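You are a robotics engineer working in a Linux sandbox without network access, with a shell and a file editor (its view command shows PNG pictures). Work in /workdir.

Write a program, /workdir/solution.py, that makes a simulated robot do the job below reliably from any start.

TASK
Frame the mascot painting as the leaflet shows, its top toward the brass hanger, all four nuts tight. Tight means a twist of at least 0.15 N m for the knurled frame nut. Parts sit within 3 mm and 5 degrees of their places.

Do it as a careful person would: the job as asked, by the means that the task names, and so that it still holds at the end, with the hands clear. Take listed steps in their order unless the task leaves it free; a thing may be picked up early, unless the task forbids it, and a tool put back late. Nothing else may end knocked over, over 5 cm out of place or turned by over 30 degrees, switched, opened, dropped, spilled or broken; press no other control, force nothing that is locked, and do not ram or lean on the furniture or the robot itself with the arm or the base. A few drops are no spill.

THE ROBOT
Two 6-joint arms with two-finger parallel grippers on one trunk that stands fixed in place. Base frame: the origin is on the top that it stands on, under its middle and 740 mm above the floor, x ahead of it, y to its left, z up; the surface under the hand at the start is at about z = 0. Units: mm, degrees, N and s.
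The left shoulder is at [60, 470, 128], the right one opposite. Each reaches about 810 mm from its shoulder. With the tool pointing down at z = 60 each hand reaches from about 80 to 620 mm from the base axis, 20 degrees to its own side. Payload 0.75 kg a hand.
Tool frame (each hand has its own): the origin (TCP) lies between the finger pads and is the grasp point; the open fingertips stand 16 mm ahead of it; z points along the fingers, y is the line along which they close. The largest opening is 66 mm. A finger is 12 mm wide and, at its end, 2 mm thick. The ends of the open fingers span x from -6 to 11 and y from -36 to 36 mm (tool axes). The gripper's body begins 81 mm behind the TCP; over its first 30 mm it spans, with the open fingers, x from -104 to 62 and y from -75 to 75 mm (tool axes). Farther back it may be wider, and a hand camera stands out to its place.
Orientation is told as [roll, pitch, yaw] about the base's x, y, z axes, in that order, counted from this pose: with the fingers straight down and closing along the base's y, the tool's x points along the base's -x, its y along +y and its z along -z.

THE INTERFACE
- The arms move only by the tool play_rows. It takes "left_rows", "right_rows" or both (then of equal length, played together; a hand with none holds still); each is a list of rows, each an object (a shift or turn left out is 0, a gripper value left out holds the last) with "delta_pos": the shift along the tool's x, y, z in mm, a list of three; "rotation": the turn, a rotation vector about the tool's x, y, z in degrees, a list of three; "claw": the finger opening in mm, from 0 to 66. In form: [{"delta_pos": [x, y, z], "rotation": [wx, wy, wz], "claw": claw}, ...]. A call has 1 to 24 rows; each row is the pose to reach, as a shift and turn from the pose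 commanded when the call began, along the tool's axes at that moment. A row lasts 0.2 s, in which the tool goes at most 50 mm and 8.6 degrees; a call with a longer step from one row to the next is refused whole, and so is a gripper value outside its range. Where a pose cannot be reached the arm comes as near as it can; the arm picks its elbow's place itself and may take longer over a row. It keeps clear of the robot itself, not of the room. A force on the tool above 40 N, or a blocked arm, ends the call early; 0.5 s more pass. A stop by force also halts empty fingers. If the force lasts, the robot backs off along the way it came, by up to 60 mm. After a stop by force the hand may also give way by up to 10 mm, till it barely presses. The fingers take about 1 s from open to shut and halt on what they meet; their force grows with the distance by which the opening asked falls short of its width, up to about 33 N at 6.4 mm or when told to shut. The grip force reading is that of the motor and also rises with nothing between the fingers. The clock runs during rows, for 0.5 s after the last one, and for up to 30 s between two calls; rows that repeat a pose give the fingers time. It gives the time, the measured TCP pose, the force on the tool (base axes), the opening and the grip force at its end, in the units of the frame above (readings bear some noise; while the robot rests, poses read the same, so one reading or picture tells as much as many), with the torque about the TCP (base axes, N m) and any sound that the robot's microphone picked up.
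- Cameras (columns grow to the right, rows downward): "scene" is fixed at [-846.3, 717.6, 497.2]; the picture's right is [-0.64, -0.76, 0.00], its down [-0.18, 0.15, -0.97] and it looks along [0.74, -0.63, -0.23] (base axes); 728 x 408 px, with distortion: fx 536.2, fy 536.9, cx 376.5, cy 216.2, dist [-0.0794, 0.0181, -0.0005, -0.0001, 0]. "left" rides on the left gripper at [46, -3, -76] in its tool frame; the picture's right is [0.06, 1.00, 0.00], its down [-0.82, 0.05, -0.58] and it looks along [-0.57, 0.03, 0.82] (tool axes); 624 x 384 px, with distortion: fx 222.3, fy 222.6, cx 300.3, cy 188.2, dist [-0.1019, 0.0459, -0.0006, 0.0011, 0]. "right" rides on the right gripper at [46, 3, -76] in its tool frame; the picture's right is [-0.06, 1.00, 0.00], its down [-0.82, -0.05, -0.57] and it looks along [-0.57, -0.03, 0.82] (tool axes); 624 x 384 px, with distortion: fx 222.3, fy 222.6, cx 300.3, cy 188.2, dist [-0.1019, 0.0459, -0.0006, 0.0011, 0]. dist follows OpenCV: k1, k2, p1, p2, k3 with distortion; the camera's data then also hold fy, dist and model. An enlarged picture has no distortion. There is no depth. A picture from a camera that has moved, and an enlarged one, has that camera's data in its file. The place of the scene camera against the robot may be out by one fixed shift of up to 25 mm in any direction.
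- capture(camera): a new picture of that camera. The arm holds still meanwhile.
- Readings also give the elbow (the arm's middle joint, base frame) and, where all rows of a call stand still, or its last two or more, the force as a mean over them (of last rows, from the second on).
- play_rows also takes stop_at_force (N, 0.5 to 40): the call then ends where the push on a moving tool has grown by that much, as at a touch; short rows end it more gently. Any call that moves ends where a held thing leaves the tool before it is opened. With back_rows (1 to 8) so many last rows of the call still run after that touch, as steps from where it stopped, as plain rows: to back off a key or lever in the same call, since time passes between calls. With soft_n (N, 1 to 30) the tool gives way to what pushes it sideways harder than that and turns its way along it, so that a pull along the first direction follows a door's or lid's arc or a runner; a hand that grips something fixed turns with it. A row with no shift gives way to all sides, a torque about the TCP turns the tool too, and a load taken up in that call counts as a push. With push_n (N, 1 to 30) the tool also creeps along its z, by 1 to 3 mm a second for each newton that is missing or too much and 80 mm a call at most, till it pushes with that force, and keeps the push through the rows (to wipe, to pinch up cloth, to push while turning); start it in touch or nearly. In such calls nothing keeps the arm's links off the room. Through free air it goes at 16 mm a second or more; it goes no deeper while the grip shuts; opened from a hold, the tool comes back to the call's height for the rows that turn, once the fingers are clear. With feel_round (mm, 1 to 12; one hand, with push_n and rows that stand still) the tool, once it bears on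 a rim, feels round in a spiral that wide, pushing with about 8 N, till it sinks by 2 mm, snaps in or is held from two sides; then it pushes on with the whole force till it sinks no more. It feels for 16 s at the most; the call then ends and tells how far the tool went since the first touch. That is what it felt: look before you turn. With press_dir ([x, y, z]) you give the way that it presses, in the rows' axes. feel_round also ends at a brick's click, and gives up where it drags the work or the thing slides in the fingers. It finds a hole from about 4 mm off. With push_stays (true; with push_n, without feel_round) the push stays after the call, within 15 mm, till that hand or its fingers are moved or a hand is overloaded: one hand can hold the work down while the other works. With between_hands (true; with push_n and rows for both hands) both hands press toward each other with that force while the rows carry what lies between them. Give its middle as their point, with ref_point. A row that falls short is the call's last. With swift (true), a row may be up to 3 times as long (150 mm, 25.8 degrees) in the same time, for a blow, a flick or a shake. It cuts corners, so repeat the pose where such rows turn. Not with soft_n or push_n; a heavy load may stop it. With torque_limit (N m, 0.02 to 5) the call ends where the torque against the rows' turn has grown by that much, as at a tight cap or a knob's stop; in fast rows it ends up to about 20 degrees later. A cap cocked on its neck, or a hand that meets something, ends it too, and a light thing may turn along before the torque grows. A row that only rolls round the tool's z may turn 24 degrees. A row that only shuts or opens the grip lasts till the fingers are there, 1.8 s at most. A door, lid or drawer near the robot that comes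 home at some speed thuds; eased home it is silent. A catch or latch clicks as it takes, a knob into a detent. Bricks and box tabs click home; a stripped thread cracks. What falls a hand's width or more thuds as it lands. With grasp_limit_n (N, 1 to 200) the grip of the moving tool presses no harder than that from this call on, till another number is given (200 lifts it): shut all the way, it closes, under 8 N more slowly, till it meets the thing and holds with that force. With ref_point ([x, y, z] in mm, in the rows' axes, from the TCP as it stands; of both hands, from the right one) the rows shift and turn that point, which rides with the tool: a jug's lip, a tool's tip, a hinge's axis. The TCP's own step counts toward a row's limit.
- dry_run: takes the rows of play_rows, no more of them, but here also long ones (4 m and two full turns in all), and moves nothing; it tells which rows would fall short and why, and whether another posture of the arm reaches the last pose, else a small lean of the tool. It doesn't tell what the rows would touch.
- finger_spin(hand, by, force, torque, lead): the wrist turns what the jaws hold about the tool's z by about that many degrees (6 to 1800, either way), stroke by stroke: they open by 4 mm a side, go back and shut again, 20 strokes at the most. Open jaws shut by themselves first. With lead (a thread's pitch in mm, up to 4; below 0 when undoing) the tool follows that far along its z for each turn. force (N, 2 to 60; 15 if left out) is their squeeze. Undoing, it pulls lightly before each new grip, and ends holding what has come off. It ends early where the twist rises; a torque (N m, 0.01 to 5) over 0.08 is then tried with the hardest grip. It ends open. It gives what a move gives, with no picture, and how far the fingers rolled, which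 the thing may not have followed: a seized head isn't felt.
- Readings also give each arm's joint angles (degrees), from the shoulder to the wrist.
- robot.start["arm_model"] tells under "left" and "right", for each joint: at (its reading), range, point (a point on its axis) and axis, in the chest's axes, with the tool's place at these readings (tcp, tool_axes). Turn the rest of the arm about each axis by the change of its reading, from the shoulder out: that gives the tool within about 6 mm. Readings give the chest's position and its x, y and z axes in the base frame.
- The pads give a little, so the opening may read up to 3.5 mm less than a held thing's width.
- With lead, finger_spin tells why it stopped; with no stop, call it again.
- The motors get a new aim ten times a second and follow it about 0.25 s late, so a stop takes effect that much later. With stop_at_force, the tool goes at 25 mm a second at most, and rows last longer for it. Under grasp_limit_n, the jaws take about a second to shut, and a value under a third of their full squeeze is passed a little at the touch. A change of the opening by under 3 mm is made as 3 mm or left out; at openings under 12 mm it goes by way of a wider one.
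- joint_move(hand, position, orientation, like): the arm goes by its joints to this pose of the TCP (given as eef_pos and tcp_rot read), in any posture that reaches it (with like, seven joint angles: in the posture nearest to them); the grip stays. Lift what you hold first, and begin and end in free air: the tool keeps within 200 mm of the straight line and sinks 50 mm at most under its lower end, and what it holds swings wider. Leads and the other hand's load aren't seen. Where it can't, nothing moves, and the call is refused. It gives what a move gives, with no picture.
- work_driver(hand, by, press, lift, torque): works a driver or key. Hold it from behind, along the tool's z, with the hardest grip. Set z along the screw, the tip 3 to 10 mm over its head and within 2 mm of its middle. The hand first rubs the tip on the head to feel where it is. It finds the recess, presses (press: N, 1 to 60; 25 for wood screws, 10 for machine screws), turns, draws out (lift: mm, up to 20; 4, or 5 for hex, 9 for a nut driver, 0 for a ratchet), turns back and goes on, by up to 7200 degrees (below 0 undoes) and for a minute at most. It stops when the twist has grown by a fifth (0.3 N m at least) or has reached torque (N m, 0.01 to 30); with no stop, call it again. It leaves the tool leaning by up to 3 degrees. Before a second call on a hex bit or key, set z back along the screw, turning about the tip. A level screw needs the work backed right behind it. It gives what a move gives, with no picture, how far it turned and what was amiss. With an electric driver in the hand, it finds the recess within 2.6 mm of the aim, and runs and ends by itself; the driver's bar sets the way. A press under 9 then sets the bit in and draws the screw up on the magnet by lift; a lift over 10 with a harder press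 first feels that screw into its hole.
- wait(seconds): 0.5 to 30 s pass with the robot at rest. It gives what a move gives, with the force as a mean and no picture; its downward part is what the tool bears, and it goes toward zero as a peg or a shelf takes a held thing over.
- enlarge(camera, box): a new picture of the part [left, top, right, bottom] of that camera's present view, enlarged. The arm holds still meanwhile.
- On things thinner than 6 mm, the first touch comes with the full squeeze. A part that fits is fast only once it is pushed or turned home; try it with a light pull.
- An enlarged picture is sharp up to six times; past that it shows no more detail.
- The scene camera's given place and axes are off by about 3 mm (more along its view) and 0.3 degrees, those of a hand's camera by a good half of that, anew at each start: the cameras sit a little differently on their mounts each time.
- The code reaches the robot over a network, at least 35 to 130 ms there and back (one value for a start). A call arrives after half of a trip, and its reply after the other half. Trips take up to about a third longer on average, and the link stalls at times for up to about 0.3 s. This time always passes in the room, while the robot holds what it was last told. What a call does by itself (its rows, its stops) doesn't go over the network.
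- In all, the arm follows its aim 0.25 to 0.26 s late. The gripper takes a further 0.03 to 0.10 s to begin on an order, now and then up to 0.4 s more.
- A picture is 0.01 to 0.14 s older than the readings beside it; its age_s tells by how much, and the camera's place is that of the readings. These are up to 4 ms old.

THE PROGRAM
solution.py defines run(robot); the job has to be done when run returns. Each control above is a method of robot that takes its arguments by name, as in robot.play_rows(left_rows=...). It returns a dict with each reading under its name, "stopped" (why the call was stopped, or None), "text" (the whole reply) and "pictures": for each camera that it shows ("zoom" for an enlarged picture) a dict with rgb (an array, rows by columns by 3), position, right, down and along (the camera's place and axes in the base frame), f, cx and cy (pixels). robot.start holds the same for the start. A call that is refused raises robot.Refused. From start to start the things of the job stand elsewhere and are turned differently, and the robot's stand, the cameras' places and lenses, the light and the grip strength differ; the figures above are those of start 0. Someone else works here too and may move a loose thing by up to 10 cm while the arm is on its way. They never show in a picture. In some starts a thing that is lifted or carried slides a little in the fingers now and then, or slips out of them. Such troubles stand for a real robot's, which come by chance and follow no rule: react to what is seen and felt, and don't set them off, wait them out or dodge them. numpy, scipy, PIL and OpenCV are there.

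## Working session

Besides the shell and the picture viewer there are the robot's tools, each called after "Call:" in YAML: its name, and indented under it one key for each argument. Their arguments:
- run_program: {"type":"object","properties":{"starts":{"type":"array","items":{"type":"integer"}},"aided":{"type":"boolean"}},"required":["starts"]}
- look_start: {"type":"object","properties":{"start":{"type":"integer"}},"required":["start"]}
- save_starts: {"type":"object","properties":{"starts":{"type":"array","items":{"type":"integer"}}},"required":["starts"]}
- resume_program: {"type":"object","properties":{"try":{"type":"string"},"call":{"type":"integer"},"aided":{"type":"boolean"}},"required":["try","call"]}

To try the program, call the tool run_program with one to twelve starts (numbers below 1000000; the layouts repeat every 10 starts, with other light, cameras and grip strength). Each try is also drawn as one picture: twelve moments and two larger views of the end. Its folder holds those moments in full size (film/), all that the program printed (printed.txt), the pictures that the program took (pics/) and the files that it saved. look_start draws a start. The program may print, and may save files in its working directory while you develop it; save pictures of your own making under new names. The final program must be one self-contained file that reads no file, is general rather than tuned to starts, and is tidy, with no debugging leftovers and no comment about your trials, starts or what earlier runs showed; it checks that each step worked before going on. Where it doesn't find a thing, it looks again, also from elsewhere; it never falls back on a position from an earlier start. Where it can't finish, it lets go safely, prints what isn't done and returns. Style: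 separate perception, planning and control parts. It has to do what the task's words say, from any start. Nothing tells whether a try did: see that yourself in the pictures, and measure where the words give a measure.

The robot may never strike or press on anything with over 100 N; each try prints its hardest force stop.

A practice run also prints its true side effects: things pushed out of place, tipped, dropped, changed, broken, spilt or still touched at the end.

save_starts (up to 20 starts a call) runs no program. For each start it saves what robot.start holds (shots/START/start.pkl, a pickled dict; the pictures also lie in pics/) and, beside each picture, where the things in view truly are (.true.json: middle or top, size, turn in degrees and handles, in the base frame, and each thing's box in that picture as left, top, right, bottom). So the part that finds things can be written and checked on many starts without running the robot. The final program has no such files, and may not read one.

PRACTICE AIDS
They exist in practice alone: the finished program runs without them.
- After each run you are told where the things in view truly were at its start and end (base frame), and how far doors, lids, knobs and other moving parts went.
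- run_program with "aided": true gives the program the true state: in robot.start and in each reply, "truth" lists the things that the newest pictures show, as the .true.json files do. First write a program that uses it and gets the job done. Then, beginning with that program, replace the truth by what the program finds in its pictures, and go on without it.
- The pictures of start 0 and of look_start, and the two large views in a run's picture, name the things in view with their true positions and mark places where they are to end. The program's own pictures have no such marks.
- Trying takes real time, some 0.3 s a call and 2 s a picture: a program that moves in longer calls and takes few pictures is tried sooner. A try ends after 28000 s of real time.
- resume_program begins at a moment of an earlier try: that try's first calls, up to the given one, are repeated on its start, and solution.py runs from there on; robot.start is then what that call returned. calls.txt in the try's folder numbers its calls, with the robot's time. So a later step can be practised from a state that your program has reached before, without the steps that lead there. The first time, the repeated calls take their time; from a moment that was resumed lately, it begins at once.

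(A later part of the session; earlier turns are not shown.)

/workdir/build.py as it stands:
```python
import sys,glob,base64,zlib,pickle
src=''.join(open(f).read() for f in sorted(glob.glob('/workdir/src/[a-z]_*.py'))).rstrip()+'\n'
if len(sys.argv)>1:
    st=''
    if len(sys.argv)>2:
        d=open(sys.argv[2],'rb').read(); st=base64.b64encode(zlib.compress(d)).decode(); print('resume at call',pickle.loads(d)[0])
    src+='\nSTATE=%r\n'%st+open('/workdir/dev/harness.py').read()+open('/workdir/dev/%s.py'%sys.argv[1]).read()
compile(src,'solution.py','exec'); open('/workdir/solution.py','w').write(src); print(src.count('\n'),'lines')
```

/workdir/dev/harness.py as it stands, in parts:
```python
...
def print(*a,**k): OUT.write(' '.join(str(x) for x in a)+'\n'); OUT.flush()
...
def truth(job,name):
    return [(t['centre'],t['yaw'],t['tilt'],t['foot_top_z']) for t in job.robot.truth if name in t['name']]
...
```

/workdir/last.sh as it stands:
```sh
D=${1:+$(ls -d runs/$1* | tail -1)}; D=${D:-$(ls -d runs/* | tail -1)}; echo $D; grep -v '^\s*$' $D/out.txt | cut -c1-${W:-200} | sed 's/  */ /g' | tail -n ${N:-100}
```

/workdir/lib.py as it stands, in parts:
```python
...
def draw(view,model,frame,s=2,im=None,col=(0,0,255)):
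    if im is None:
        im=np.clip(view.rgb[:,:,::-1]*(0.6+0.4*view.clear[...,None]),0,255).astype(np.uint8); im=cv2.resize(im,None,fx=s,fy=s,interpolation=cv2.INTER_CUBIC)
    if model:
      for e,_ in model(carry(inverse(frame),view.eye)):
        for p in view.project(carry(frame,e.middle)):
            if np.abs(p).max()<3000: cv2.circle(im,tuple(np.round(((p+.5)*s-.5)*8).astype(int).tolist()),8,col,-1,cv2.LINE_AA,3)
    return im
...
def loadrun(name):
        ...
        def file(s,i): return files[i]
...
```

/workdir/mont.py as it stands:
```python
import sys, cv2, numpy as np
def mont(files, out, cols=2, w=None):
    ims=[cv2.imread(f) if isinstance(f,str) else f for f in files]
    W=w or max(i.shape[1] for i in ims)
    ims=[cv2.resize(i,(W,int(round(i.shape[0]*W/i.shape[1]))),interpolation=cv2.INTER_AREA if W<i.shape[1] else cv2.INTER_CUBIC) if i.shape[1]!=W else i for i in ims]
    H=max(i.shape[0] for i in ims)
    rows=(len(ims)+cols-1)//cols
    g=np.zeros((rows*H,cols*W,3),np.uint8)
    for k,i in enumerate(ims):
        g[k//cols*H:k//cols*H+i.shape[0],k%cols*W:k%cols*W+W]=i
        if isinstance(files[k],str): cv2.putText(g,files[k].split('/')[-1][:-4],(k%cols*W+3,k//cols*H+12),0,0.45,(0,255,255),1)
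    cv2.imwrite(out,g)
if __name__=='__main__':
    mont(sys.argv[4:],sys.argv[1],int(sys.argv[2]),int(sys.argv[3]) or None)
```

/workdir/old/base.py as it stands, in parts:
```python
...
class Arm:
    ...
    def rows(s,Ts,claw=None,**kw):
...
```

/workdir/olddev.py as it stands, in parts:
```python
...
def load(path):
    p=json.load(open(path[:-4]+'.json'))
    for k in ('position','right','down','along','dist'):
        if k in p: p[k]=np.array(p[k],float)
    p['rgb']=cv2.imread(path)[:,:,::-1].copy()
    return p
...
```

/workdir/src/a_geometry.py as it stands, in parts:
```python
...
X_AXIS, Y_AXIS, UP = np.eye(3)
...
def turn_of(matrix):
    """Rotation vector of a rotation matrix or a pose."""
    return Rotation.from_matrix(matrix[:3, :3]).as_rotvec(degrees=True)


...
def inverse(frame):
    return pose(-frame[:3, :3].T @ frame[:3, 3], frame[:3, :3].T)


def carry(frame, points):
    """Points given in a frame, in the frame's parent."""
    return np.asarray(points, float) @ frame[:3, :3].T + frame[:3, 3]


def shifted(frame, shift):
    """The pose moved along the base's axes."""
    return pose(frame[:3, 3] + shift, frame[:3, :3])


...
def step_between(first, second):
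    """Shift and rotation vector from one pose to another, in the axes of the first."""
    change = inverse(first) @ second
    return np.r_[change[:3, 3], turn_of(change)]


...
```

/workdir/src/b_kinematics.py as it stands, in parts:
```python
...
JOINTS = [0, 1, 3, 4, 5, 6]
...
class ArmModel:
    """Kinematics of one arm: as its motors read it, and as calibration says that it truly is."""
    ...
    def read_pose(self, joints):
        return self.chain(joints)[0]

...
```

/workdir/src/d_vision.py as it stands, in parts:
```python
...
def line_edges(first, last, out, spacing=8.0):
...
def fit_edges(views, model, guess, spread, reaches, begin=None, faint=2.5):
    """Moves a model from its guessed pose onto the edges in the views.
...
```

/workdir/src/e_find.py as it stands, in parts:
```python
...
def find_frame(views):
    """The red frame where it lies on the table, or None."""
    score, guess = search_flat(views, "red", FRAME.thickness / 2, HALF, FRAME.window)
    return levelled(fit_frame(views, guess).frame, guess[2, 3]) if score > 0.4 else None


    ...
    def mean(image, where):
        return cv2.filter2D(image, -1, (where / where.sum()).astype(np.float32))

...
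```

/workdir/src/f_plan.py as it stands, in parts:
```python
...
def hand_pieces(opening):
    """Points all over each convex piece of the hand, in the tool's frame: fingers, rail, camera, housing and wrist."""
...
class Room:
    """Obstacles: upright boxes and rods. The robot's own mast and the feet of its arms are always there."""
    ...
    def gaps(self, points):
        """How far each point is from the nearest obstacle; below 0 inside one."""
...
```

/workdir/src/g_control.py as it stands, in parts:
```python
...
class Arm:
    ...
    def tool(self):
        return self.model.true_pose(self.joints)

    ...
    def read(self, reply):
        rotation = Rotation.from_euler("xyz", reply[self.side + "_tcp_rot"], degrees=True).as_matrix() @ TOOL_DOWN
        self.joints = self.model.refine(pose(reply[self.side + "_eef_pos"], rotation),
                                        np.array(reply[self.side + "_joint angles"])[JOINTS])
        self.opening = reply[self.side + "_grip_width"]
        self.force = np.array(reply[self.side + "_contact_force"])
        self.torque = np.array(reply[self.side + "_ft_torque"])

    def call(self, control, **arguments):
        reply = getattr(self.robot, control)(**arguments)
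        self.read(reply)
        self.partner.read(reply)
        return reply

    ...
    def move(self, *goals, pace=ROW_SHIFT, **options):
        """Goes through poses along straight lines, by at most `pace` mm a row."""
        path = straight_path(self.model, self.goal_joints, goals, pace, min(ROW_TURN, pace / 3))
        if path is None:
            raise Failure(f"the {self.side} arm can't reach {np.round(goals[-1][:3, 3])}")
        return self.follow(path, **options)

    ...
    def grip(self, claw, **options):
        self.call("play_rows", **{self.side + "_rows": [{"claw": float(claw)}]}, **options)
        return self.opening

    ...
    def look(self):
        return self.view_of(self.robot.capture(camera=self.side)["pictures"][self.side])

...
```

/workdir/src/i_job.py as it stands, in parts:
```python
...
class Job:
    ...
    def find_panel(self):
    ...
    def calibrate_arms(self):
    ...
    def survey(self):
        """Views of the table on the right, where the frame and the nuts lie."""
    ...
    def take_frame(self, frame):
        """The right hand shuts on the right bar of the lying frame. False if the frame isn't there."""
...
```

View /workdir/m.png

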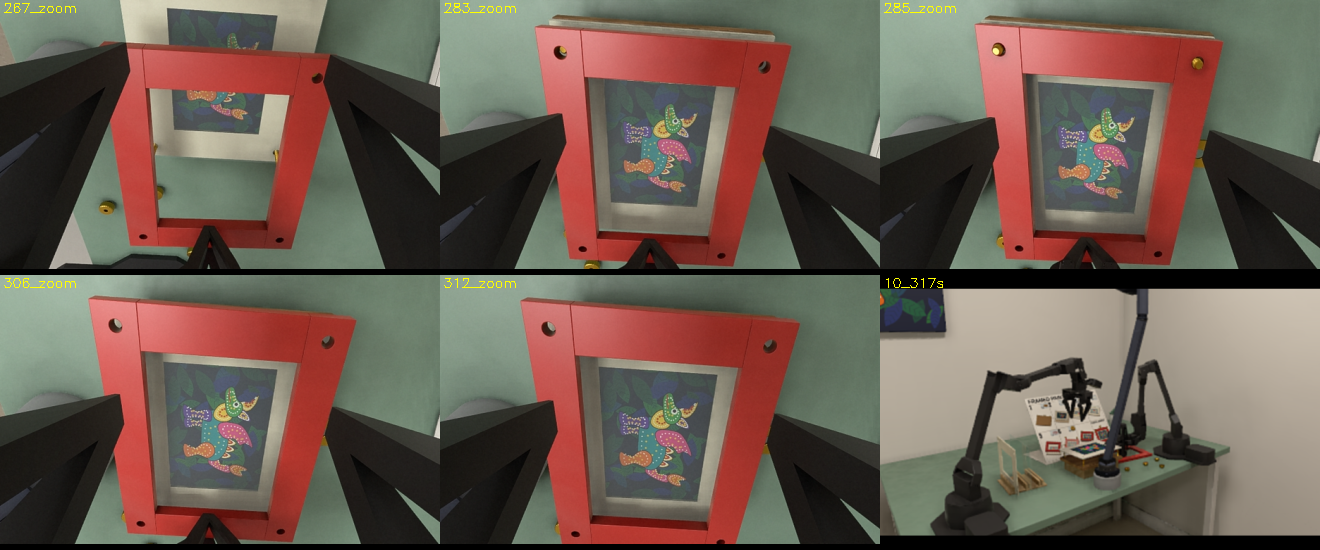

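```bash
cd /workdir && cat > t7.py <<'EOF'
import pickle
for s in (1,3,4,5,6,7,8):
    st,log,views=pickle.load(open('runs/033_start%d/log.pkl'%s,'rb')); out=[]
    for n,k,r in log:
        if isinstance(r,dict):
            ff=r.get('right_finger_force',locals().get('ff'))
            for t in r.get('truth') or []:
                if 'red' in t['name'] and t['centre'][2]>70 and n=='enlarge': out.append((int(t['centre'][2]),t['tilt'],int(ff)))
    print(s,out[:12])
EOF
python3 t7.py; cat > dev/x10.py <<'EOF'
def experiment(job):
    R=job.right
    for k in range(3):
        frame=find_frame(job.survey()); job.take_frame(frame)
        try:
            for h in (20,20,40,40,0,0):
                R.move(shifted(R.goal,h*UP),pace=10); R.look(); print(h,R.robot.time,R.tool[2,3].round(),R.opening,truth(job,'red'),R.force,R.torque)
            R.call('wait',seconds=15); R.look(); print(truth(job,'red'))
            R.move(shifted(R.goal,-118*UP),pace=10)
        except Dropped: print('dropped')
        R.grip(46); R.move(shifted(R.goal,100*UP))
EOF
python3 build.py x10 runs/033_start9/ck_sheets.pkl
```

```text
1 [(128, 3, 23), (128, 3, 23), (129, 3, 23), (105, 1, 23), (95, 2, 23), (88, 0, 22), (88, 1, 22), (82, 2, 22)]
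3 [(128, 3, 20), (128, 3, 20), (128, 3, 20), (105, 1, 20), (96, 1, 20), (83, 1, 20)]
4 [(121, 6, 28), (121, 6, 28), (121, 6, 28), (97, 3, 27), (90, 4, 27), (76, 5, 28), (76, 5, 27), (77, 5, 27), (101, 1, 28), (97, 2, 28), (88, 1, 27), (87, 0, 0)]
5 [(130, 3, 33), (130, 3, 33), (130, 3, 33), (103, 0, 33), (93, 2, 33), (82, 3, 32)]
6 [(125, 3, 25), (125, 3, 25), (125, 3, 25), (100, 0, 25), (93, 1, 24), (81, 2, 24)]
7 [(128, 3, 33), (128, 3, 33), (128, 3, 33), (103, 1, 33), (96, 2, 33), (88, 0, 32), (83, 2, 33)]
8 [(129, 4, 25), (129, 4, 25), (129, 4, 25), (102, 1, 24), (96, 2, 25), (80, 4, 25)]
resume at call 190
1869 lines
```

Call:
resume_program:
  try: "033_start9"
  call: 190
  aided: true

```text
start 9: the program ran to its end; ended at 404 s after 68 calls; force stops 0; side effects: none; picture: runs/034_start9/film.png
truly, at the start (base frame, mm): mascot painting middle [189.0, 135.0, 86.0], turned -19.0 degrees; cream window mount middle [221.0, 226.0, 86.0], turned -19.0 degrees; clear acrylic pane middle [205.0, 180.0, 86.0], turned -19.0 degrees; red picture frame middle [193.0, -262.0, 6.0], turned -73.0 degrees; knurled frame nut middle [21.0, -136.0, 7.0], turned -84.0 degrees; knurled frame nut middle [-20.0, -219.0, 7.0], turned -76.0 degrees; knurled frame nut middle [-6.0, -345.0, 7.0], turned -96.0 degrees; knurled frame nut middle [45.0, -305.0, 7.0], turned -74.0 degrees; frame back panel middle [174.0, -50.0, 61.0], turned -90.0 degrees; leaflet middle [494.0, -48.0, 133.0], turned -92.0 degrees; slotted sheet stand middle [204.0, 179.0, 13.0], turned -109.0 degrees
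truly, at the end (base frame, mm): mascot painting middle [159.0, -51.0, 54.0], turned -90.0 degrees; cream window mount middle [159.0, -51.0, 56.0], turned -90.0 degrees; clear acrylic pane middle [159.0, -50.0, 59.0], turned -90.0 degrees; red picture frame middle [192.0, -271.0, 6.0], turned -72.0 degrees; knurled frame nut middle [21.0, -136.0, 7.0], turned -84.0 degrees; knurled frame nut middle [-20.0, -219.0, 7.0], turned -76.0 degrees; knurled frame nut middle [-6.0, -345.0, 7.0], turned -96.0 degrees; knurled frame nut middle [45.0, -305.0, 7.0], turned -74.0 degrees; frame back panel middle [173.0, -50.0, 61.0], turned -90.0 degrees; slotted sheet stand middle [205.0, 182.0, 13.0], turned -109.0 degrees; leaflet middle [494.0, -48.0, 133.0], turned -92.0 degrees
```

```bash
cd /workdir && W=140 sh last.sh | grep -v '^frame\|^at frame'
```

```text
runs/034_start9
20 329.0 38.0 27.2 [([195.0, -262.0, 27.0], -73.0, 0, [20.0, 33.0])] [-0.9 -1. 0.9] [-0.09 -0.04 0.03]
20 330.5 57.0 27.5 [([193.0, -262.0, 42.0], -73.0, 4, [27.0, 57.0])] [ 1.2 0. -2.1] [-0.07 -0.04 0.02]
STOP stopped in row 6 (right hand): the held thing left the tool; the commanded pose is now the measured one []
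dropped
STOP stopped in row 4 (right hand): the held thing left the tool; the commanded pose is now the measured one []
dropped
20 374.2 38.0 27.2 [([194.0, -270.0, 26.0], -72.0, 0, [19.0, 33.0])] [-2.3 -1.6 -1.5] [-0.02 -0.03 -0.02]
20 375.8 58.0 27.2 [([194.0, -270.0, 46.0], -72.0, 0, [39.0, 53.0])] [ 2.7 0.8 -0.6] [-0.08 0.06 0.08]
40 377.7 99.0 27.2 [([193.0, -271.0, 85.0], -72.0, 1, [78.0, 92.0])] [-1.5 -2.1 -0.7] [-0.08 0. 0.02]
40 379.6 140.0 27.2 [([194.0, -270.0, 126.0], -72.0, 1, [118.0, 133.0])] [ 1.4 0.3 -1.1] [-0.13 0.05 0.06]
0 381.0 139.0 27.2 [([195.0, -270.0, 126.0], -72.0, 1, [118.0, 133.0])] [ 0.4 -1.5 1. ] [-0.05 0.05 0.08]
0 382.3 139.0 27.2 [([195.0, -270.0, 125.0], -72.0, 1, [118.0, 133.0])] [-0.1 -0.6 0.6] [-0.07 0.03 0.05]
[([194.0, -270.0, 124.0], -72.0, 1, [117.0, 131.0])]
END t 404.2 calls 258 views 24 cpu 2
```

```bash
cd /workdir && grep -a -c 'left the tool' runs/033*/out.txt | tr '\n' ' '; W=170 sh last.sh | grep -a '^at frame'; cat > t7.py <<'EOF'
import pickle
st,log,views=pickle.load(open('runs/034_start9/log.pkl','rb'))
for i,(n,k,r) in enumerate(log):
    if r.get('stopped'):
        for n,k,r in log[i-4:i+1]:
            if 'time_s' in r: print(n,len(k.get('right_rows',[])),r.get('time_s'),r.get('right_eef_pos'),r.get('right_grip_width'),r.get('right_finger_force'),[l for l in r['text'].split('\n') if 'sound' in l or 'thud' in l])
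        print()
EOF
python3 t7.py
```

```text
runs/033_start0/out.txt:0 runs/033_start1/out.txt:0 runs/033_start2/out.txt:1 runs/033_start3/out.txt:1 runs/033_start4/out.txt:0 runs/033_start5/out.txt:1 runs/033_start6/out.txt:0 runs/033_start7/out.txt:0 runs/033_start8/out.txt:0 runs/033_start9/out.txt:1 at frame r t326 p [ 216.4 -346.3 16.5] dp [-1.9 -1.3 -0.9] dq [ 0.16 0.21 0.04 -0.17 0.44 0.3 ] F [-0.1 0.5 -2.2] M [-0.03 0.03 0.01] w 45.9
at frame r t351 p [ 217.7 -354.7 16.7] dp [-0.8 0.2 -0.3] dq [ 0.13 0.13 -0.04 0.09 0.16 -0.07] F [-0.2 0. -1.9] M [ 0.07 -0.06 0. ] w 45.9
at frame r t372 p [ 219.6 -353.5 17.5] dp [-0.2 0.1 0.2] dq [-0.01 0.09 -0.14 0.08 0.29 0.07] F [-0.4 -0.1 -1.7] M [-0.02 0.01 0. ] w 45.9
play_rows 4 329.0 [217.2, -342.4, 39.8] 27.2 26.4 []
play_rows 4 330.5 [215.1, -343.0, 58.8] 27.5 26.2 []
play_rows 6 332.1 [216.0, -342.1, 99.1] 0.0 15.7 []

play_rows 3 348.9 [218.5, -352.5, 57.7] 45.9 0.0 []
play_rows 7 351.1 [216.5, -352.0, 18.4] 45.9 0.1 []
play_rows 1 352.3 [217.3, -351.9, 18.7] 27.2 26.0 []
play_rows 4 353.7 [217.0, -350.4, 39.4] 0.0 20.6 []
```

```bash
cd /workdir && for s in 0 1 2 3 4 5 6 7 8 9; do echo "$s $(grep -a -A1 'CHECKPOINT \(painting\|mount\|pane\|frame\) ' runs/033_start$s/out.txt | grep -a '^layer' | sed 's/  */ /g; s/\[\[.*//; s/layer [0-9]* //' | sed -E 's/([0-9]\.[0-9])[0-9]/\1/g' | tr '\n' '|')"; done; cat > dev/x10.py <<'EOF'
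def experiment(job):
    R=job.right; job.find_panel(); job.calibrate_arms()
    frame=find_frame(job.survey())
    for k in range(10):
        if not job.take_frame(frame): frame=find_frame(job.survey()); continue
        out=[]; g=R.goal
        try:
            for h in (20,40,60,0):
                R.move(shifted(R.goal,h*UP),pace=10); R.look(); t=truth(job,'red')[0]; out.append((int(R.tool[2,3]-t[0][2]),t[2]))
            R.move(shifted(g,2*UP),pace=15)
        except Dropped: out.append('dropped')
        print('LIFT',R.robot.time,out)
        R.grip(46); R.move(shifted(g,130*UP)); frame=find_frame([R.look()]); frame=find_frame(job.survey()) if frame is None or 'dropped' in out else frame
EOF
python3 build.py x10
```

```text
0 0.7 [ 2.6 0.0 1.5 0.3 -0.4 0.2] |
1 0.8 [-0.6 -3.9 -0.5 -0.0 -0.3 0.3] |0.7 [ 3.5 -4.2 -0.7 -0.1 -0.3 -0.1] |0.7 [ 2.1 -6.8 -3.2 -0.4 -1.3 -0.1] |0.9 [-0.7 0.1 -1.2 0.2 -0.1 -0.2] |
2 0.8 [ 6.1 -4.3 1.3 -0.3 -0.4 0.1] |0.7 [ 2.3 1.1 1.1 -0.1 -0.5 0.2] |0.6 [ 4.1 -0.3 -1.9 -0.7 0.8 -0.4 ] |
3 0.7 [ 5.8 -4.1 -0.3 -0.2 -0.2 0.2] |0.7 [ 2.3 -2.0 -0.3 -0.1 -0.3 0.7 ] |0.7 [ 4.0 -6.3 -4.1 -1.7 -0.5 0.8] |0.9 [-0.1 -0.0 -0.9 -0.0 -0.0 -0.0] |
4 0.8 [ 2.2 -1.6 0.3 -0.2 -0.3 -0.3] |0.7 [-0.3 0.1 -0.0 -0.3 -0.2 -0.5] |0.7 [ 4.3 -2.0 -2.0 -0.5 -1.3 -0.4] |0.4 [-2.4 6.6 -1.7 -0.2 0.6 0.1] |
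5 0.8 [-3.2 2.1 0.4 -0.3 -0.1 0.0] |0.6 [-1.3 -1.9 0.7 -0.2 -0.2 -0.2] |0.7 [ 3.3 -1.1 -3.0 -1.2 -1.6 0.3] |0.9 [ 3.4 -0.7 0.0 0.2 -0.3 0.1] |
6 0.8 [ 2.2 -0.8 0.7 0.2 -0.2 0.2] |0.7 [ 4.9 0.4 -0.1 -0.2 -0.1 0.4] |0.6 [ 7.7 -1.3 -2.3 -1.3 1.4 -0.2] |0.9 [ 2.6 -1.1 1.3 0.2 -0.5 0.0] |
7 0.8 [ 6.5 1.2 0.3 -0.1 -0.1 -0.0] |0.6 [ 2.9 3.4 0.1 -0.2 -0.2 -0.1] |0.7 [ 5.4 -0.6 -2.3 -1.4 0.2 -0.2 ] |0.9 [ 2.6 0.2 0.2 0.3 -0.0 -0.4] |
8 0.8 [-1.1 0.8 0.1 -0.0 -0.2 0.2] |0.6 [-0.2 0.9 -0.0 -0.1 -0.2 0.2] |0.6 [ 2.5 0.1 -3.8 -1.0 -1.0 0.0] |0.9 [ 2.6 0. 0.1 0.1 -0.2 -0.0] |
9 0.7 [-1.9 2.0 1.1 -0.5 -0.3 2.0] |0.7 [-5.8 1.6 1.9 -0.3 -0.5 3.2] |0.6 [ 1.4 -2.5 -2.9 -2.5 -0.0 -0.0] |
1871 lines
```

Call:
run_program:
  starts: [2,3,9]
  aided: true

```text
start 2: the program ran to its end; ended at 281 s after 226 calls; force stops 0; side effects: none; picture: runs/035_start2/film.png
truly, at the start (base frame, mm): mascot painting middle [177.0, 158.0, 86.0], turned 13.0 degrees; cream window mount middle [155.0, 252.0, 86.0], turned 13.0 degrees; clear acrylic pane middle [166.0, 205.0, 86.0], turned 13.0 degrees; red picture frame middle [195.0, -246.0, 6.0], turned -82.0 degrees; knurled frame nut middle [-4.0, -157.0, 7.0], turned -123.0 degrees; knurled frame nut middle [62.0, -271.0, 7.0], turned -107.0 degrees; knurled frame nut middle [-3.0, -218.0, 7.0], turned -82.0 degrees; knurled frame nut middle [74.0, -351.0, 7.0], turned -85.0 degrees; leaflet middle [468.0, -86.0, 133.0], turned -101.0 degrees; frame back panel middle [174.0, -50.0, 61.0], turned -90.0 degrees; slotted sheet stand middle [166.0, 203.0, 13.0], turned -77.0 degrees
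truly, at the end (base frame, mm): mascot painting middle [177.0, 158.0, 86.0], turned 13.0 degrees; cream window mount middle [155.0, 252.0, 86.0], turned 13.0 degrees; clear acrylic pane middle [166.0, 205.0, 86.0], turned 13.0 degrees; red picture frame middle [240.0, -277.0, 6.0], turned -83.0 degrees; knurled frame nut middle [-4.0, -157.0, 7.0], turned -123.0 degrees; knurled frame nut middle [62.0, -271.0, 7.0], turned -107.0 degrees; knurled frame nut middle [-3.0, -218.0, 7.0], turned -82.0 degrees; knurled frame nut middle [74.0, -351.0, 7.0], turned -85.0 degrees; slotted sheet stand middle [166.0, 203.0, 13.0], turned -77.0 degrees; frame back panel middle [173.0, -40.0, 61.0], turned -90.0 degrees; leaflet middle [468.0, -86.0, 133.0], turned -101.0 degrees

start 3: the program ran to its end; ended at 262 s after 231 calls; force stops 0; side effects: none; picture: runs/035_start3/film.png
truly, at the start (base frame, mm): mascot painting middle [212.0, 262.0, 86.0], turned 25.0 degrees; cream window mount middle [171.0, 349.0, 86.0], turned 25.0 degrees; clear acrylic pane middle [191.0, 306.0, 86.0], turned 25.0 degrees; red picture frame middle [189.0, -243.0, 6.0], turned -87.0 degrees; knurled frame nut middle [71.0, -100.0, 7.0], turned -61.0 degrees; knurled frame nut middle [40.0, -156.0, 7.0], turned -55.0 degrees; knurled frame nut middle [7.0, -242.0, 7.0], turned -106.0 degrees; knurled frame nut middle [63.0, -269.0, 7.0], turned -107.0 degrees; slotted sheet stand middle [192.0, 304.0, 13.0], turned -65.0 degrees; frame back panel middle [174.0, 50.0, 61.0], turned -90.0 degrees; leaflet middle [480.0, 4.0, 133.0], turned -83.0 degrees
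truly, at the end (base frame, mm): mascot painting middle [212.0, 262.0, 86.0], turned 25.0 degrees; cream window mount middle [171.0, 349.0, 86.0], turned 25.0 degrees; clear acrylic pane middle [191.0, 306.0, 86.0], turned 25.0 degrees; red picture frame middle [184.0, -249.0, 6.0], turned -86.0 degrees; knurled frame nut middle [71.0, -100.0, 7.0], turned -61.0 degrees; knurled frame nut middle [40.0, -156.0, 7.0], turned -55.0 degrees; knurled frame nut middle [7.0, -242.0, 7.0], turned -106.0 degrees; knurled frame nut middle [63.0, -269.0, 7.0], turned -107.0 degrees; slotted sheet stand middle [192.0, 304.0, 13.0], turned -65.0 degrees; frame back panel middle [174.0, 50.0, 61.0], turned -90.0 degrees; leaflet middle [480.0, 4.0, 133.0], turned -83.0 degrees

start 9: the program ran to its end; ended at 273 s after 231 calls; force stops 0; side effects: none; picture: runs/035_start9/film.png
truly, at the start (base frame, mm): mascot painting middle [189.0, 135.0, 86.0], turned -19.0 degrees; cream window mount middle [221.0, 226.0, 86.0], turned -19.0 degrees; clear acrylic pane middle [205.0, 180.0, 86.0], turned -19.0 degrees; red picture frame middle [193.0, -262.0, 6.0], turned -73.0 degrees; knurled frame nut middle [21.0, -136.0, 7.0], turned -84.0 degrees; knurled frame nut middle [-20.0, -219.0, 7.0], turned -76.0 degrees; knurled frame nut middle [-6.0, -345.0, 7.0], turned -96.0 degrees; knurled frame nut middle [45.0, -305.0, 7.0], turned -74.0 degrees; frame back panel middle [174.0, -50.0, 61.0], turned -90.0 degrees; leaflet middle [494.0, -48.0, 133.0], turned -92.0 degrees; slotted sheet stand middle [204.0, 179.0, 13.0], turned -109.0 degrees
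truly, at the end (base frame, mm): mascot painting middle [189.0, 135.0, 86.0], turned -19.0 degrees; cream window mount middle [221.0, 226.0, 86.0], turned -19.0 degrees; clear acrylic pane middle [205.0, 180.0, 86.0], turned -19.0 degrees; red picture frame middle [195.0, -265.0, 6.0], turned -72.0 degrees; knurled frame nut middle [21.0, -136.0, 7.0], turned -84.0 degrees; knurled frame nut middle [-20.0, -219.0, 7.0], turned -76.0 degrees; knurled frame nut middle [-6.0, -345.0, 7.0], turned -96.0 degrees; knurled frame nut middle [45.0, -305.0, 7.0], turned -74.0 degrees; frame back panel middle [168.0, -43.0, 61.0], turned -93.0 degrees; slotted sheet stand middle [204.0, 179.0, 13.0], turned -109.0 degrees; leaflet middle [494.0, -48.0, 133.0], turned -92.0 degrees
```

```bash
cd /workdir && for s in 2 3 9; do grep -a 'LIFT\|END\|rror\|Failure' runs/035_start$s/out.txt; done
```

```text
LIFT 91.9 [(10, 1), (14, 3), (20, 7), (20, 7)]
LIFT 128.6 [(9, 0), (10, 0), (12, 0), (11, 0)]
LIFT 149.9 [(11, 0), (11, 0), (11, 0), (11, 0)]
LIFT 170.3 [(11, 0), (11, 1), (12, 0), (12, 0)]
LIFT 191.1 [(11, 0), (11, 0), (12, 1), (11, 0)]
LIFT 203.5 ['dropped']
LIFT 234.4 [(11, 1), (11, 0), (12, 0), (12, 0)]
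LIFT 256.9 [(10, 0), (11, 0), (11, 0), (11, 1)]
LIFT 277.2 [(10, 0), (10, 1), (10, 0), (10, 0)]
END t 280.4 calls 226 views 84 cpu 9
LIFT 86.2 [(12, 0), (11, 0), (12, 0), (12, 0)]
LIFT 104.9 [(13, 0), (13, 0), (12, 1), (12, 0)]
LIFT 123.6 [(11, 0), (11, 1), (11, 0), (11, 0)]
LIFT 142.2 [(10, 1), (11, 0), (11, 0), (12, 0)]
LIFT 161.1 [(12, 0), (12, 0), (13, 0), (13, 0)]
LIFT 181.4 [(10, 1), (10, 0), (11, 1), (11, 1)]
LIFT 201.2 [(10, 0), (11, 0), (11, 1), (11, 1)]
LIFT 221.3 [(11, 1), (11, 1), (11, 0), (11, 0)]
LIFT 239.9 [(12, 1), (12, 0), (12, 0), (12, 0)]
LIFT 258.9 [(11, 0), (12, 1), (12, 0), (12, 0)]
END t 261.7 calls 231 views 87 cpu 8
LIFT 90.7 [(10, 1), (13, 2), (15, 3), (15, 3)]
LIFT 110.1 [(11, 0), (12, 1), (13, 1), (13, 1)]
LIFT 130.7 [(10, 0), (13, 3), (14, 3), (14, 3)]
LIFT 150.1 [(10, 0), (13, 2), (14, 2), (14, 2)]
LIFT 169.6 [(10, 0), (13, 2), (14, 2), (13, 2)]
LIFT 183.1 [(9, 1), 'dropped']
LIFT 211.3 [(10, 1), (12, 1), (12, 0), (12, 0)]
LIFT 230.7 [(10, 0), (11, 0), (11, 0), (12, 0)]
LIFT 250.2 [(10, 0), (11, 0), (11, 1), (11, 1)]
LIFT 269.9 [(9, 0), (10, 0), (11, 0), (11, 0)]
END t 272.9 calls 231 views 87 cpu 9
```

```bash
cd /workdir && f(){ N=900 W=${W:-125} sh last.sh 033_start$1 | sed -n "/CHECKPOINT $2/,\$p" | grep -av '^nut\|^stroke 0\|^ \|torque grew\|^in hand' | head -$3; echo; }; f 1 framed 22; f 3 framed 16
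```

```text
CHECKPOINT framed call 255 t 387.9 views 80
STOP None ["right hand out of reach, approached as far as the arm can: row 2 (row 2: the arm would meet the robot's body; sho
at nut r t411 p [ 21.5 -326.4 43.6] dp [-0.1 -0. -0.3] dq [-0. 0.15 -0.02 0.04 -0.04 -0.02] F [ 0.8 0.8 -0.7] M [ 0.
at nut r t436 p [ -1.4 -219. 18.4] dp [ 0.2 -0.3 -0.1] dq [-0.03 0.05 -0.03 -0. 0.12 -0.1 ] F [ 0.8 0.1 -0.5] M [-0.
CHECKPOINT nut0 call 305 t 440.0 views 92
locate 93 0.67 0.8 [ 1.48 0.87 -2.13 0.78 0.55 -0.36] [-1.03 -0.95 0.67 -0.02 0.09 0.36] [174.51 50.96] [([174.0, 51.0
STOP stopped in row 15 (right hand): the force on the tool passed its limit at 43 N (the readings are from after the stop) (h
STOP stopped in row 7 (right hand): the force on the tool passed its limit at 46 N (the readings are from after the stop) (ha
stud 94 0.87 0.95 [-2.47 0.1 -2.24]
STOP stopped in row 12 (right hand): the force on the tool passed its limit at 40 N (the readings are from after the stop) (h
dab [0. 4.5 0. ] [ 52.79 -64.48 -80.21] [ 0.3 -3.2 0.7]
STOP stopped in row 12 (right hand): the force on the tool passed its limit at 42 N (the readings are from after the stop) (h
dab [0. 0. 0.] [ 35.33 -52.74 -48.14] [1.6 6. 1. ]
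at nut r t504 p [ 84.6 -131. 18.5] dp [ 0. -0.4 -0.3] dq [-0.03 -0.05 0.15 0.05 -0.16 0.07] F [ 0.7 2.9 -0.8] M [-0.
CHECKPOINT nut0 call 350 t 507.6 views 103
locate 104 0.64 0.74 [ 1.12 0.91 0. 0. 0. -0.34] [-0.9 -1. 0.54 0.02 0.02 0.31] [174.87 51.22] [([174.0, 51
STOP stopped in row 5 (right hand): the force on the tool passed its limit at 43 N (the readings are from after the stop) (ha
stud 105 0.71 0.95 [-2.18 -0.84 -2.53]
dab [0. 4.5 0. ] [-0.23 6.21 0.55] [ 0. -3.1 5.1]
dab [0. 0. 0.] [-0.35 0.05 2.49] [-0.6 -0.7 0.5]
stroke 1 0.25 150.0 [ 1.08 -1.99 9.01] [[95.0, -39.0, 79.0]]
stroke 2 0.24 -24.0 [ 2.8 -2.55 9.64] [[95.0, -38.0, 79.0]]

CHECKPOINT framed call 251 t 387.1 views 74
at nut r t405 p [ 9.7 -247.4 20. ] dp [-0. -0.3 0.5] dq [ 0.04 0.15 -0.31 -0.03 0.63 -0.01] F [ 0. -1.4 -0.2] M [-0.
CHECKPOINT nut0 call 268 t 408.6 views 80
locate 81 0.69 0.91 [-0.43 -1.21 -2.53 1.06 -0.67 1.49] [ 0.3 0.99 0.67 -0.19 0.16 -1.45] [174.06 45.37] [([175.0, 50.
STOP stopped in row 15 (right hand): the force on the tool passed its limit at 42 N (the readings are from after the stop) (h
STOP stopped in row 6 (right hand): the force on the tool passed its limit at 46 N (the readings are from after the stop) (ha
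stud 82 0.78 1.0 [-1.7 1.16 -1.88]
STOP stopped in row 11 (right hand): the force on the tool passed its limit at 42 N (the readings are from after the stop) (h
dab [0. 4.5 0. ] [ 43.74 -68.59 -81.42] [-0.8 -9. 2.4]
STOP stopped in row 11 (right hand): the force on the tool passed its limit at 41 N (the readings are from after the stop) (h
dab [0. 0. 0.] [ 36.97 -63.77 -58.33] [-1.5 -4.8 2.2]
at nut r t465 p [ 71.1 -104.5 17.6] dp [-0.6 -0.4 -1.7] dq [ 0.03 0.15 0.2 0.15 -0.35 0.23] F [ 0.3 2.7 -1.1] M [-0.
CHECKPOINT nut0 call 309 t 469.0 views 91
locate 92 0.66 0.89 [ 0.34 -1.51 0. 0. 0. -0.79] [-0.68 0.98 0.77 -0.17 0.14 0.81] [173.91 45.27] [([175.0, 50.
STOP stopped in row 5 (right hand): the force on the tool passed its limit at 42 N (the readings are from after the stop) (ha
stud 93 0.85 1.0 [-0.65 0.74 -1.05]
```

```bash
cd /workdir && cat > t7.py <<'EOF'
from lib import *
for s in (1,3,8):
    st,log,V=loadrun('033_start%d'%s); m=ArmModel(st,'right')
    for i,(n,k,r) in enumerate(log):
        if isinstance(r,dict) and 'passed its limit' in (r.get('stopped') or ''):
            q=np.array(r['right_joint angles'])[JOINTS]; T=m.read_pose(q)
            print(s,i,r['time_s'],T[:3,3].round(),T[:3,0].round(1),T[:3,2].round(1),q[5],[int(Room().gaps(carry(T,p)).min()) for p in hand_pieces(20)],r['stopped'][115:190])
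EOF
python3 t7.py | cut -c1-220; f(){ N=900 W=${W:-125} sh last.sh 033_start$1 | sed -n "/CHECKPOINT $2/,\$p" | grep -av '^stroke 0\|^ \|torque grew\|^in hand\|^dab' | tail -n +$4 | head -$3; echo; }; f 5 nut2 14 4; f 6 nut0 14 6;  f 8 nut2 12 6
```

```text
1 308 446.4 [167. -57. 229.] [-0.3 -0.9 -0.2] [-0.   0.2 -1. ] -0.6 [144, 177, 113, 181, 168, 166] p) (hand on the other arm); the commanded pose is now the measured one
1 310 449.1 [180. -54. 211.] [-0.  -1.  -0.2] [ 0.   0.2 -1. ] -17.2 [146, 185, 117, 199, 163, 165] ) (hand on the other arm); the commanded pose is now the measured one
1 314 453.4 [178. -49. 180.] [ 0.2 -1.  -0.2] [ 0.   0.2 -1. ] -30.9 [135, 169, 112, 201, 136, 153] p) (hand on the other arm); the commanded pose is now the measured one
1 318 460.9 [160. -44. 156.] [ 0.4 -0.9 -0.1] [-0.   0.1 -1. ] -37.8 [112, 142, 97, 186, 101, 130] p) (hand on the other arm); the commanded pose is now the measured one
1 354 516.3 [120. -30. 168.] [ 0.5 -0.9 -0.1] [-0.   0.1 -1. ] -39.1 [73, 106, 64, 150, 61, 89] ) (hand on the other arm); the commanded pose is now the measured one
1 455 662.8 [113. -73. 158.] [ 0.  -1.   0.2] [-0.1 -0.2 -1. ] -9.0 [77, 114, 50, 141, 90, 93] ); the commanded pose is now the measured one
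3 271 414.9 [157. -57. 230.] [-0.4 -0.9 -0.1] [-0.1  0.2 -1. ] 6.2 [137, 166, 108, 170, 169, 163] p) (hand on the other arm); the commanded pose is now the measured one
3 273 417.4 [170. -56. 212.] [-0.2 -1.  -0.2] [-0.   0.2 -1. ] -7.0 [144, 177, 113, 186, 167, 167] ) (hand on the other arm); the commanded pose is now the measured one
3 277 421.3 [171. -53. 183.] [ 0.  -1.  -0.2] [-0.   0.2 -1. ] -19.9 [134, 166, 107, 191, 151, 156] p) (hand on the other arm); the commanded pose is now the measured one
3 281 428.8 [165. -49. 164.] [ 0.1 -1.  -0.2] [-0.   0.2 -1. ] -25.7 [123, 152, 99, 186, 133, 144] p) (hand on the other arm); the commanded pose is now the measured one
3 313 477.7 [114. -32. 171.] [ 0.3 -0.9 -0.1] [-0.1  0.1 -1. ] -28.7 [70, 104, 54, 143, 77, 91] ) (hand on the other arm); the commanded pose is now the measured one
3 443 679.1 [116.  42. 113.] [ 0. -1. -0.] [-0.1  0.  -1. ] -9.5 [66, 95, 40, 99, 118, 92] ) (hand on the other arm); the commanded pose is now the measured one
8 276 429.6 [ 37. -90.  13.] [-0.6  0.7  0.3] [-0.2  0.2 -0.9] 114.3 [33, 44, 60, 27, 126, 83] ); the commanded pose is now the measured one
nut 129 0.85 34 [-0.15 1.44 -0.24]
nut 130 0.91 35 [ 0.21 -1.02 -1.04]
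nut 131 0.97 35 [-0.25 -0.55 -0.23]
nut 132 0.89 35 [-0.94 -2.75 -0.77]
nut 133 0.94 36 [-0.34 -2.27 -1.28]
nut 134 0.97 34 [ 0.86 -0.53 -0.63]
nut 135 0.94 35 [-0.11 -1.94 -1.25]
STOP stopped in row 7 (right hand): the held thing left the tool; the commanded pose is now the measured one []
nut 139 0.92 36 [-0.24 0.3 1.17]
nut 140 0.97 36 [ 0.32 0.08 -0.02]
nut 141 0.97 36 [-0.08 0.06 -0.27]
at nut r t1004 p [ 42.9 -289.9 18.1] dp [-1.1 -0.3 -0.3] dq [ 0.36 0.08 0. -0.01 0.02 0.35] F [-0.3 3.2 -1.2] M [-0
CHECKPOINT nut2 call 643 t 1007.9 views 142
locate 143 0.65 0.82 [ 5.75 -15.83 0. 0. 0. -4.34] [-1.2 -0.67 0.04 0.19 0.04 0.23] [179.84 28.26] [([178

nut 82 0.8 35 [-0.21 -0.88 -0.63]
nut 83 0.83 35 [ 0.68 0.1 -0.25]
nut 84 0.78 36 [ 0.28 -0.08 -0.84]
nut 85 0.79 34 [ 0.11 0.12 -0.3 ]
nut 86 0.77 35 [ 0.28 -0.12 -0.42]
nut 87 0.92 36 [0.67 0.31 0.62]
nut 88 0.97 34 [ 1.42 1.27 -0.3 ]
nut 89 0.89 36 [ 0.54 -0.52 -0.49]
nut 90 0.86 36 [ 0.43 -0.13 -0.66]
nut 91 0.81 36 [ 0.48 1.38 -1.39]
stroke 1 -0.45 105.0 [ 3.7 0.64 11.15] [[97.0, 35.0, 79.0]]
nut 92 1.0 36 [-0.04 -0.91 0.46]
stroke 2 0.01 -68.0 [ 3.8 0.34 10.07] [[97.0, 35.0, 79.0]]
nut 96 0.94 36 [ 0.26 -0.09 0.82]

nut 135 0.89 36 [-0.43 -1.78 -0.61]
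nut 136 0.89 36 [-0.4 -1.43 -1.18]
nut 137 0.91 35 [-0.93 -1.12 -0.67]
nut 138 0.92 36 [-0.83 -1.57 -0.92]
nut 139 0.89 36 [-1.08 -1.98 -1.05]
nut 140 0.78 36 [ 0.52 0.79 -0.74]
stroke 1 0.04 62.0 [-3.48 -4. 9.65] [[228.0, -37.0, 79.0]]
nut 141 0.79 34 [-0.44 -0.61 -0.33]
stroke 2 -0.28 -114.0 [-2.91 -3. 11.06] [[229.0, -37.0, 79.0]]
nut 145 0.86 36 [ 0.72 1.1 -1.6 ]
nut 149 0.86 36 [ 0.95 1.21 -1.54]
nut 153 0.86 36 [ 0.96 1.33 -1.53]
```

```bash
cd /workdir && cat > t7.py <<'EOF'
from lib import *
import re
for s in (1,3,5,6,7,8):
    st,log,V=loadrun('033_start%d'%s); L=open(V.dir+'/out.txt').read().split('\n')
    for side in ('right','left'):
        m=ArmModel(st,side); ms=[x for x in V.meta if x['side']==side][-1]['mount']
        d=ms@inverse(m.read_mount); rows=[]
        for a,b in zip(L,L[1:]):
            if b.startswith('stroke 0') and a.startswith('nut'):
                n=int(a.split()[1]); M=V.meta[n]
                if M['side']!=side: continue
                e=np.array(a.split('[')[1].strip(']').split(),float); T=M['camera']@inverse(M['mount']); rows.append(e@T[:3,:3])
        ih=[np.array(a.split('[')[1].strip('] ').split(),float) for a in L if a.startswith('in hand') and V.meta[int(a.split()[2])]['side']==side]
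        print(s,side[0],'shift',(ms-m.read_mount)[:3,3].round(1),'rot',turn_of(d),'drift',len(rows) and np.mean(rows,0).round(1),'inhand',len(ih) and np.mean(ih,0).round(1))
EOF
python3 t7.py
```

```text
1 r shift [ 1.5  1.2 -2.6] rot [-0.05  0.04 -0.05] drift [-0.4  0.2  0.5] inhand [-0.   0.6 11.4]
1 l shift [-0.6  0.5  0.3] rot [-0.12 -0.2  -0.04] drift 0 inhand 0
3 r shift [-0.1  0.9  1.4] rot [-0.04  0.04 -0.09] drift [-0.6  0.3  0.5] inhand [-0.4  0.4 12. ]
3 l shift [ 0.3  0.2 -0.6] rot [-0.07 -0.24 -0.02] drift 0 inhand 0
5 r shift [ 1.6  0.4 -0. ] rot [ 0.07 -0.11 -0.01] drift [-0.8  0.3  0.6] inhand [-1.   0.6 11.2]
5 l shift [-0.2 -0.7 -0.4] rot [-0.21  0.01  0.03] drift [-1.4  0.3  0.9] inhand [ 0.8 -0.6 11. ]
6 r shift [-1.1 -0.3 -0.7] rot [ 0.04 -0.21 -0.01] drift [-0.   0.5  0.5] inhand [0.1 0.4 9.6]
6 l shift [-1.9  0.2  0.4] rot [-0.17 -0.19 -0.06] drift 0 inhand 0
7 r shift [ 0.4 -2.1  1.7] rot [0.12 0.03 0.03] drift 0 inhand [-0.4  0.4 11.8]
7 l shift [ 0.4 -1.  -1.2] rot [-0.01 -0.15  0.04] drift 0 inhand 0
8 r shift [ 0.5  1.8 -1.9] rot [-0.09 -0.13 -0.02] drift [-0.3  0.2  0.6] inhand [ 0.1  0.8 11.3]
8 l shift [ 0.7  1.3 -0.4] rot [-0.27  0.05 -0.04] drift [-0.2 -0.6  0.7] inhand [ 1.3 -1.4 13.3]
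```

```bash
cd /workdir && grep -a -B8 'left the tool' runs/033_start5/out.txt | grep -a 'stroke' | cut -c1-100;  grep -a -A60 'left the tool' runs/033_start5/out.txt | grep -a '^stud' | head -2; N=900 W=110 sh last.sh 033_start6 | sed -n '/stroke 2/,$p' | grep -av '^ ' | head -14; N=900 W=150 sh last.sh 033_start8 | grep -a -B4 -A3 'passed its' | cut -c1-110; python3 -c "
from lib import *
st,log,V=loadrun('033_start5'); a=[V.file(135),V.file(144)]
st,log,V=loadrun('033_start6'); a+=[V.file(97),V.file(98)]
st,log,V=loadrun('033_start8'); a+=[V.file(i) for i in range(len(V)) if 270<V.meta[i]['call']<278][-2:]
mont(a,'m.png',3,420)"
```

```text
stroke 0 3.71 159.0 [-0.56  0.42  7.97] [[226.0, -38.0, 82.0]]
stroke 0 2.43 160.0 [-1.12 -1.73  7.94] [[226.0, -38.0, 81.0]]
stroke 0 1.8 159.0 [-1.76 -1.96  7.98] [[227.0, -38.0, 80.0]]
stroke 0 0.55 160.0 [-0.16 -2.55  8.12] [[227.0, -39.0, 79.0]]
stud 144 0.67 0.81 [ 0.04 -0.33  0.19]
stud 150 0.68 0.71 [ 0.39 -0.36  0.17]
stroke 2 0.01 -68.0 [ 3.8 0.34 10.07] [[97.0, 35.0, 79.0]]
nut 96 0.94 36 [ 0.26 -0.09 0.82]
nut 97 0.53 36 [-0.14 2.07 -3.26]
nut 101 0.94 36 [0.23 0.32 0.87]
nut 102 0.53 36 [-0.02 1.56 -3.51]
nut 106 0.97 36 [0.65 0.24 1.21]
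nut 107 1.0 36 [-0.74 1.88 0.75]
nut 108 1.0 36 [-0.04 -0.23 0.27]
STOP None ["right hand out of reach, approached as far as the arm can: row 4 (row 4: the arm would meet the ro
at nut r t597 p [ 144.4 -370.4 31.2] dp [ 0. -0.1 -0.4] dq [-0.03 0.15 -0. 0. -0.05 -0.03] F [-1.3 0
nut 112 0.97 36 [0.55 0.08 0.48]
nut 113 0.25 36 [ 8.97 -7.01 -0.36]
nut 117 0.97 36 [0.47 0.1 0.59]
nut 118 0.28 36 [ 8.89 -6.99 -0.53]
nut 77 0.83 36 [ 0.83 0.84 -1.52]
nut 78 0.94 36 [ 0.06 2.58 -0.62]
nut 79 0.78 36 [0.89 0.24 1.23]
nut 80 0.75 36 [-0.34 -0.72 -9.45]
STOP stopped in row 3 (right hand): the force on the tool passed its limit at 43 N (the readings are from afte
at nut r t430 p [ 34.8 -86.2 16. ] dp [-0. 0.1 -0. ] dq [-0.01 0.03 -0.04 0.02 0.05 -0.12] F [ 2.1 -8.3 12.8] 
nut 81 0.92 36 [-3.54 6.98 -2.54]
nut 82 0.94 36 [ 0.15 -0.27 -0.04]
```

View /workdir/m.png

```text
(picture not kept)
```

```bash
cd /workdir && cat > t7.py <<'EOF'
from lib import *
import re
for run in ['033_start%d'%s for s in (1,3,4,5,6,7,8)]+['032_start4']:
    st,log,V=loadrun(run); L=open(V.dir+'/out.txt').read().split('\n')
    for side in ('right','left'):
        ns=[int(a.split()[1]) for a,b in zip(L,L[1:]) if a.startswith('nut') and (b.startswith('at nut r') or b.startswith('stroke')) and V.meta[int(a.split()[1])]['side']==side][:5]
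        out=[]
        for n in ns:
            v=V[n]; v.clear[:]=1; w=V.meta[n]['opening']/2
            def model(eye):
                e=0
                for s in (1,-1):
                    e+=line_edges([6,s*w,16],[-3,s*w,16],-s*Y_AXIS,1.5)+line_edges([6,s*(w+.3),16],[6,s*(w+1.7),16],X_AXIS,.5)+line_edges([6,s*(w+2),16],[8.5,s*(w+7),6],X_AXIS,1.5)
                return [(e,None)]
            f=fit_edges([v],model,v.tool,[3,3,.01,.01,.01,.01],(3,2,1,.6)); out.append(np.r_[step_between(v.tool,f.frame)[:2],f.quality])
        if out: print(run,side[0],np.median(out,0),np.ptp(out,axis=0))
mont([draw(v,model,f.frame,1)],'m.png',1,600)
EOF
python3 t7.py
```

```text
033_start1 r [2.52 0.83 0.5 ] [0.02 0.06 0.03]
033_start3 r [2.05 0.5  0.65] [0.09 0.01 0.06]
033_start4 r [1.72 0.8  0.65] [0. 0. 0.]
033_start5 r [1.72 0.66 0.68] [0.06 0.06 0.06]
033_start5 l [ 2.15 -0.98  0.5 ] [0.23 0.04 0.11]
033_start6 r [1.97 0.48 0.68] [0.05 0.07 0.28]
033_start7 r [1.86 0.64 0.53] [0. 0. 0.]
033_start8 r [2.2  0.82 0.65] [0.05 0.01 0.03]
033_start8 l [ 2.6  -1.55  0.53] [0.27 0.17 0.25]
032_start4 r [1.85 0.75 0.65] [0.04 0.01 0.  ]
032_start4 l [1.36 0.86 0.5 ] [0.29 0.6  0.13]
```

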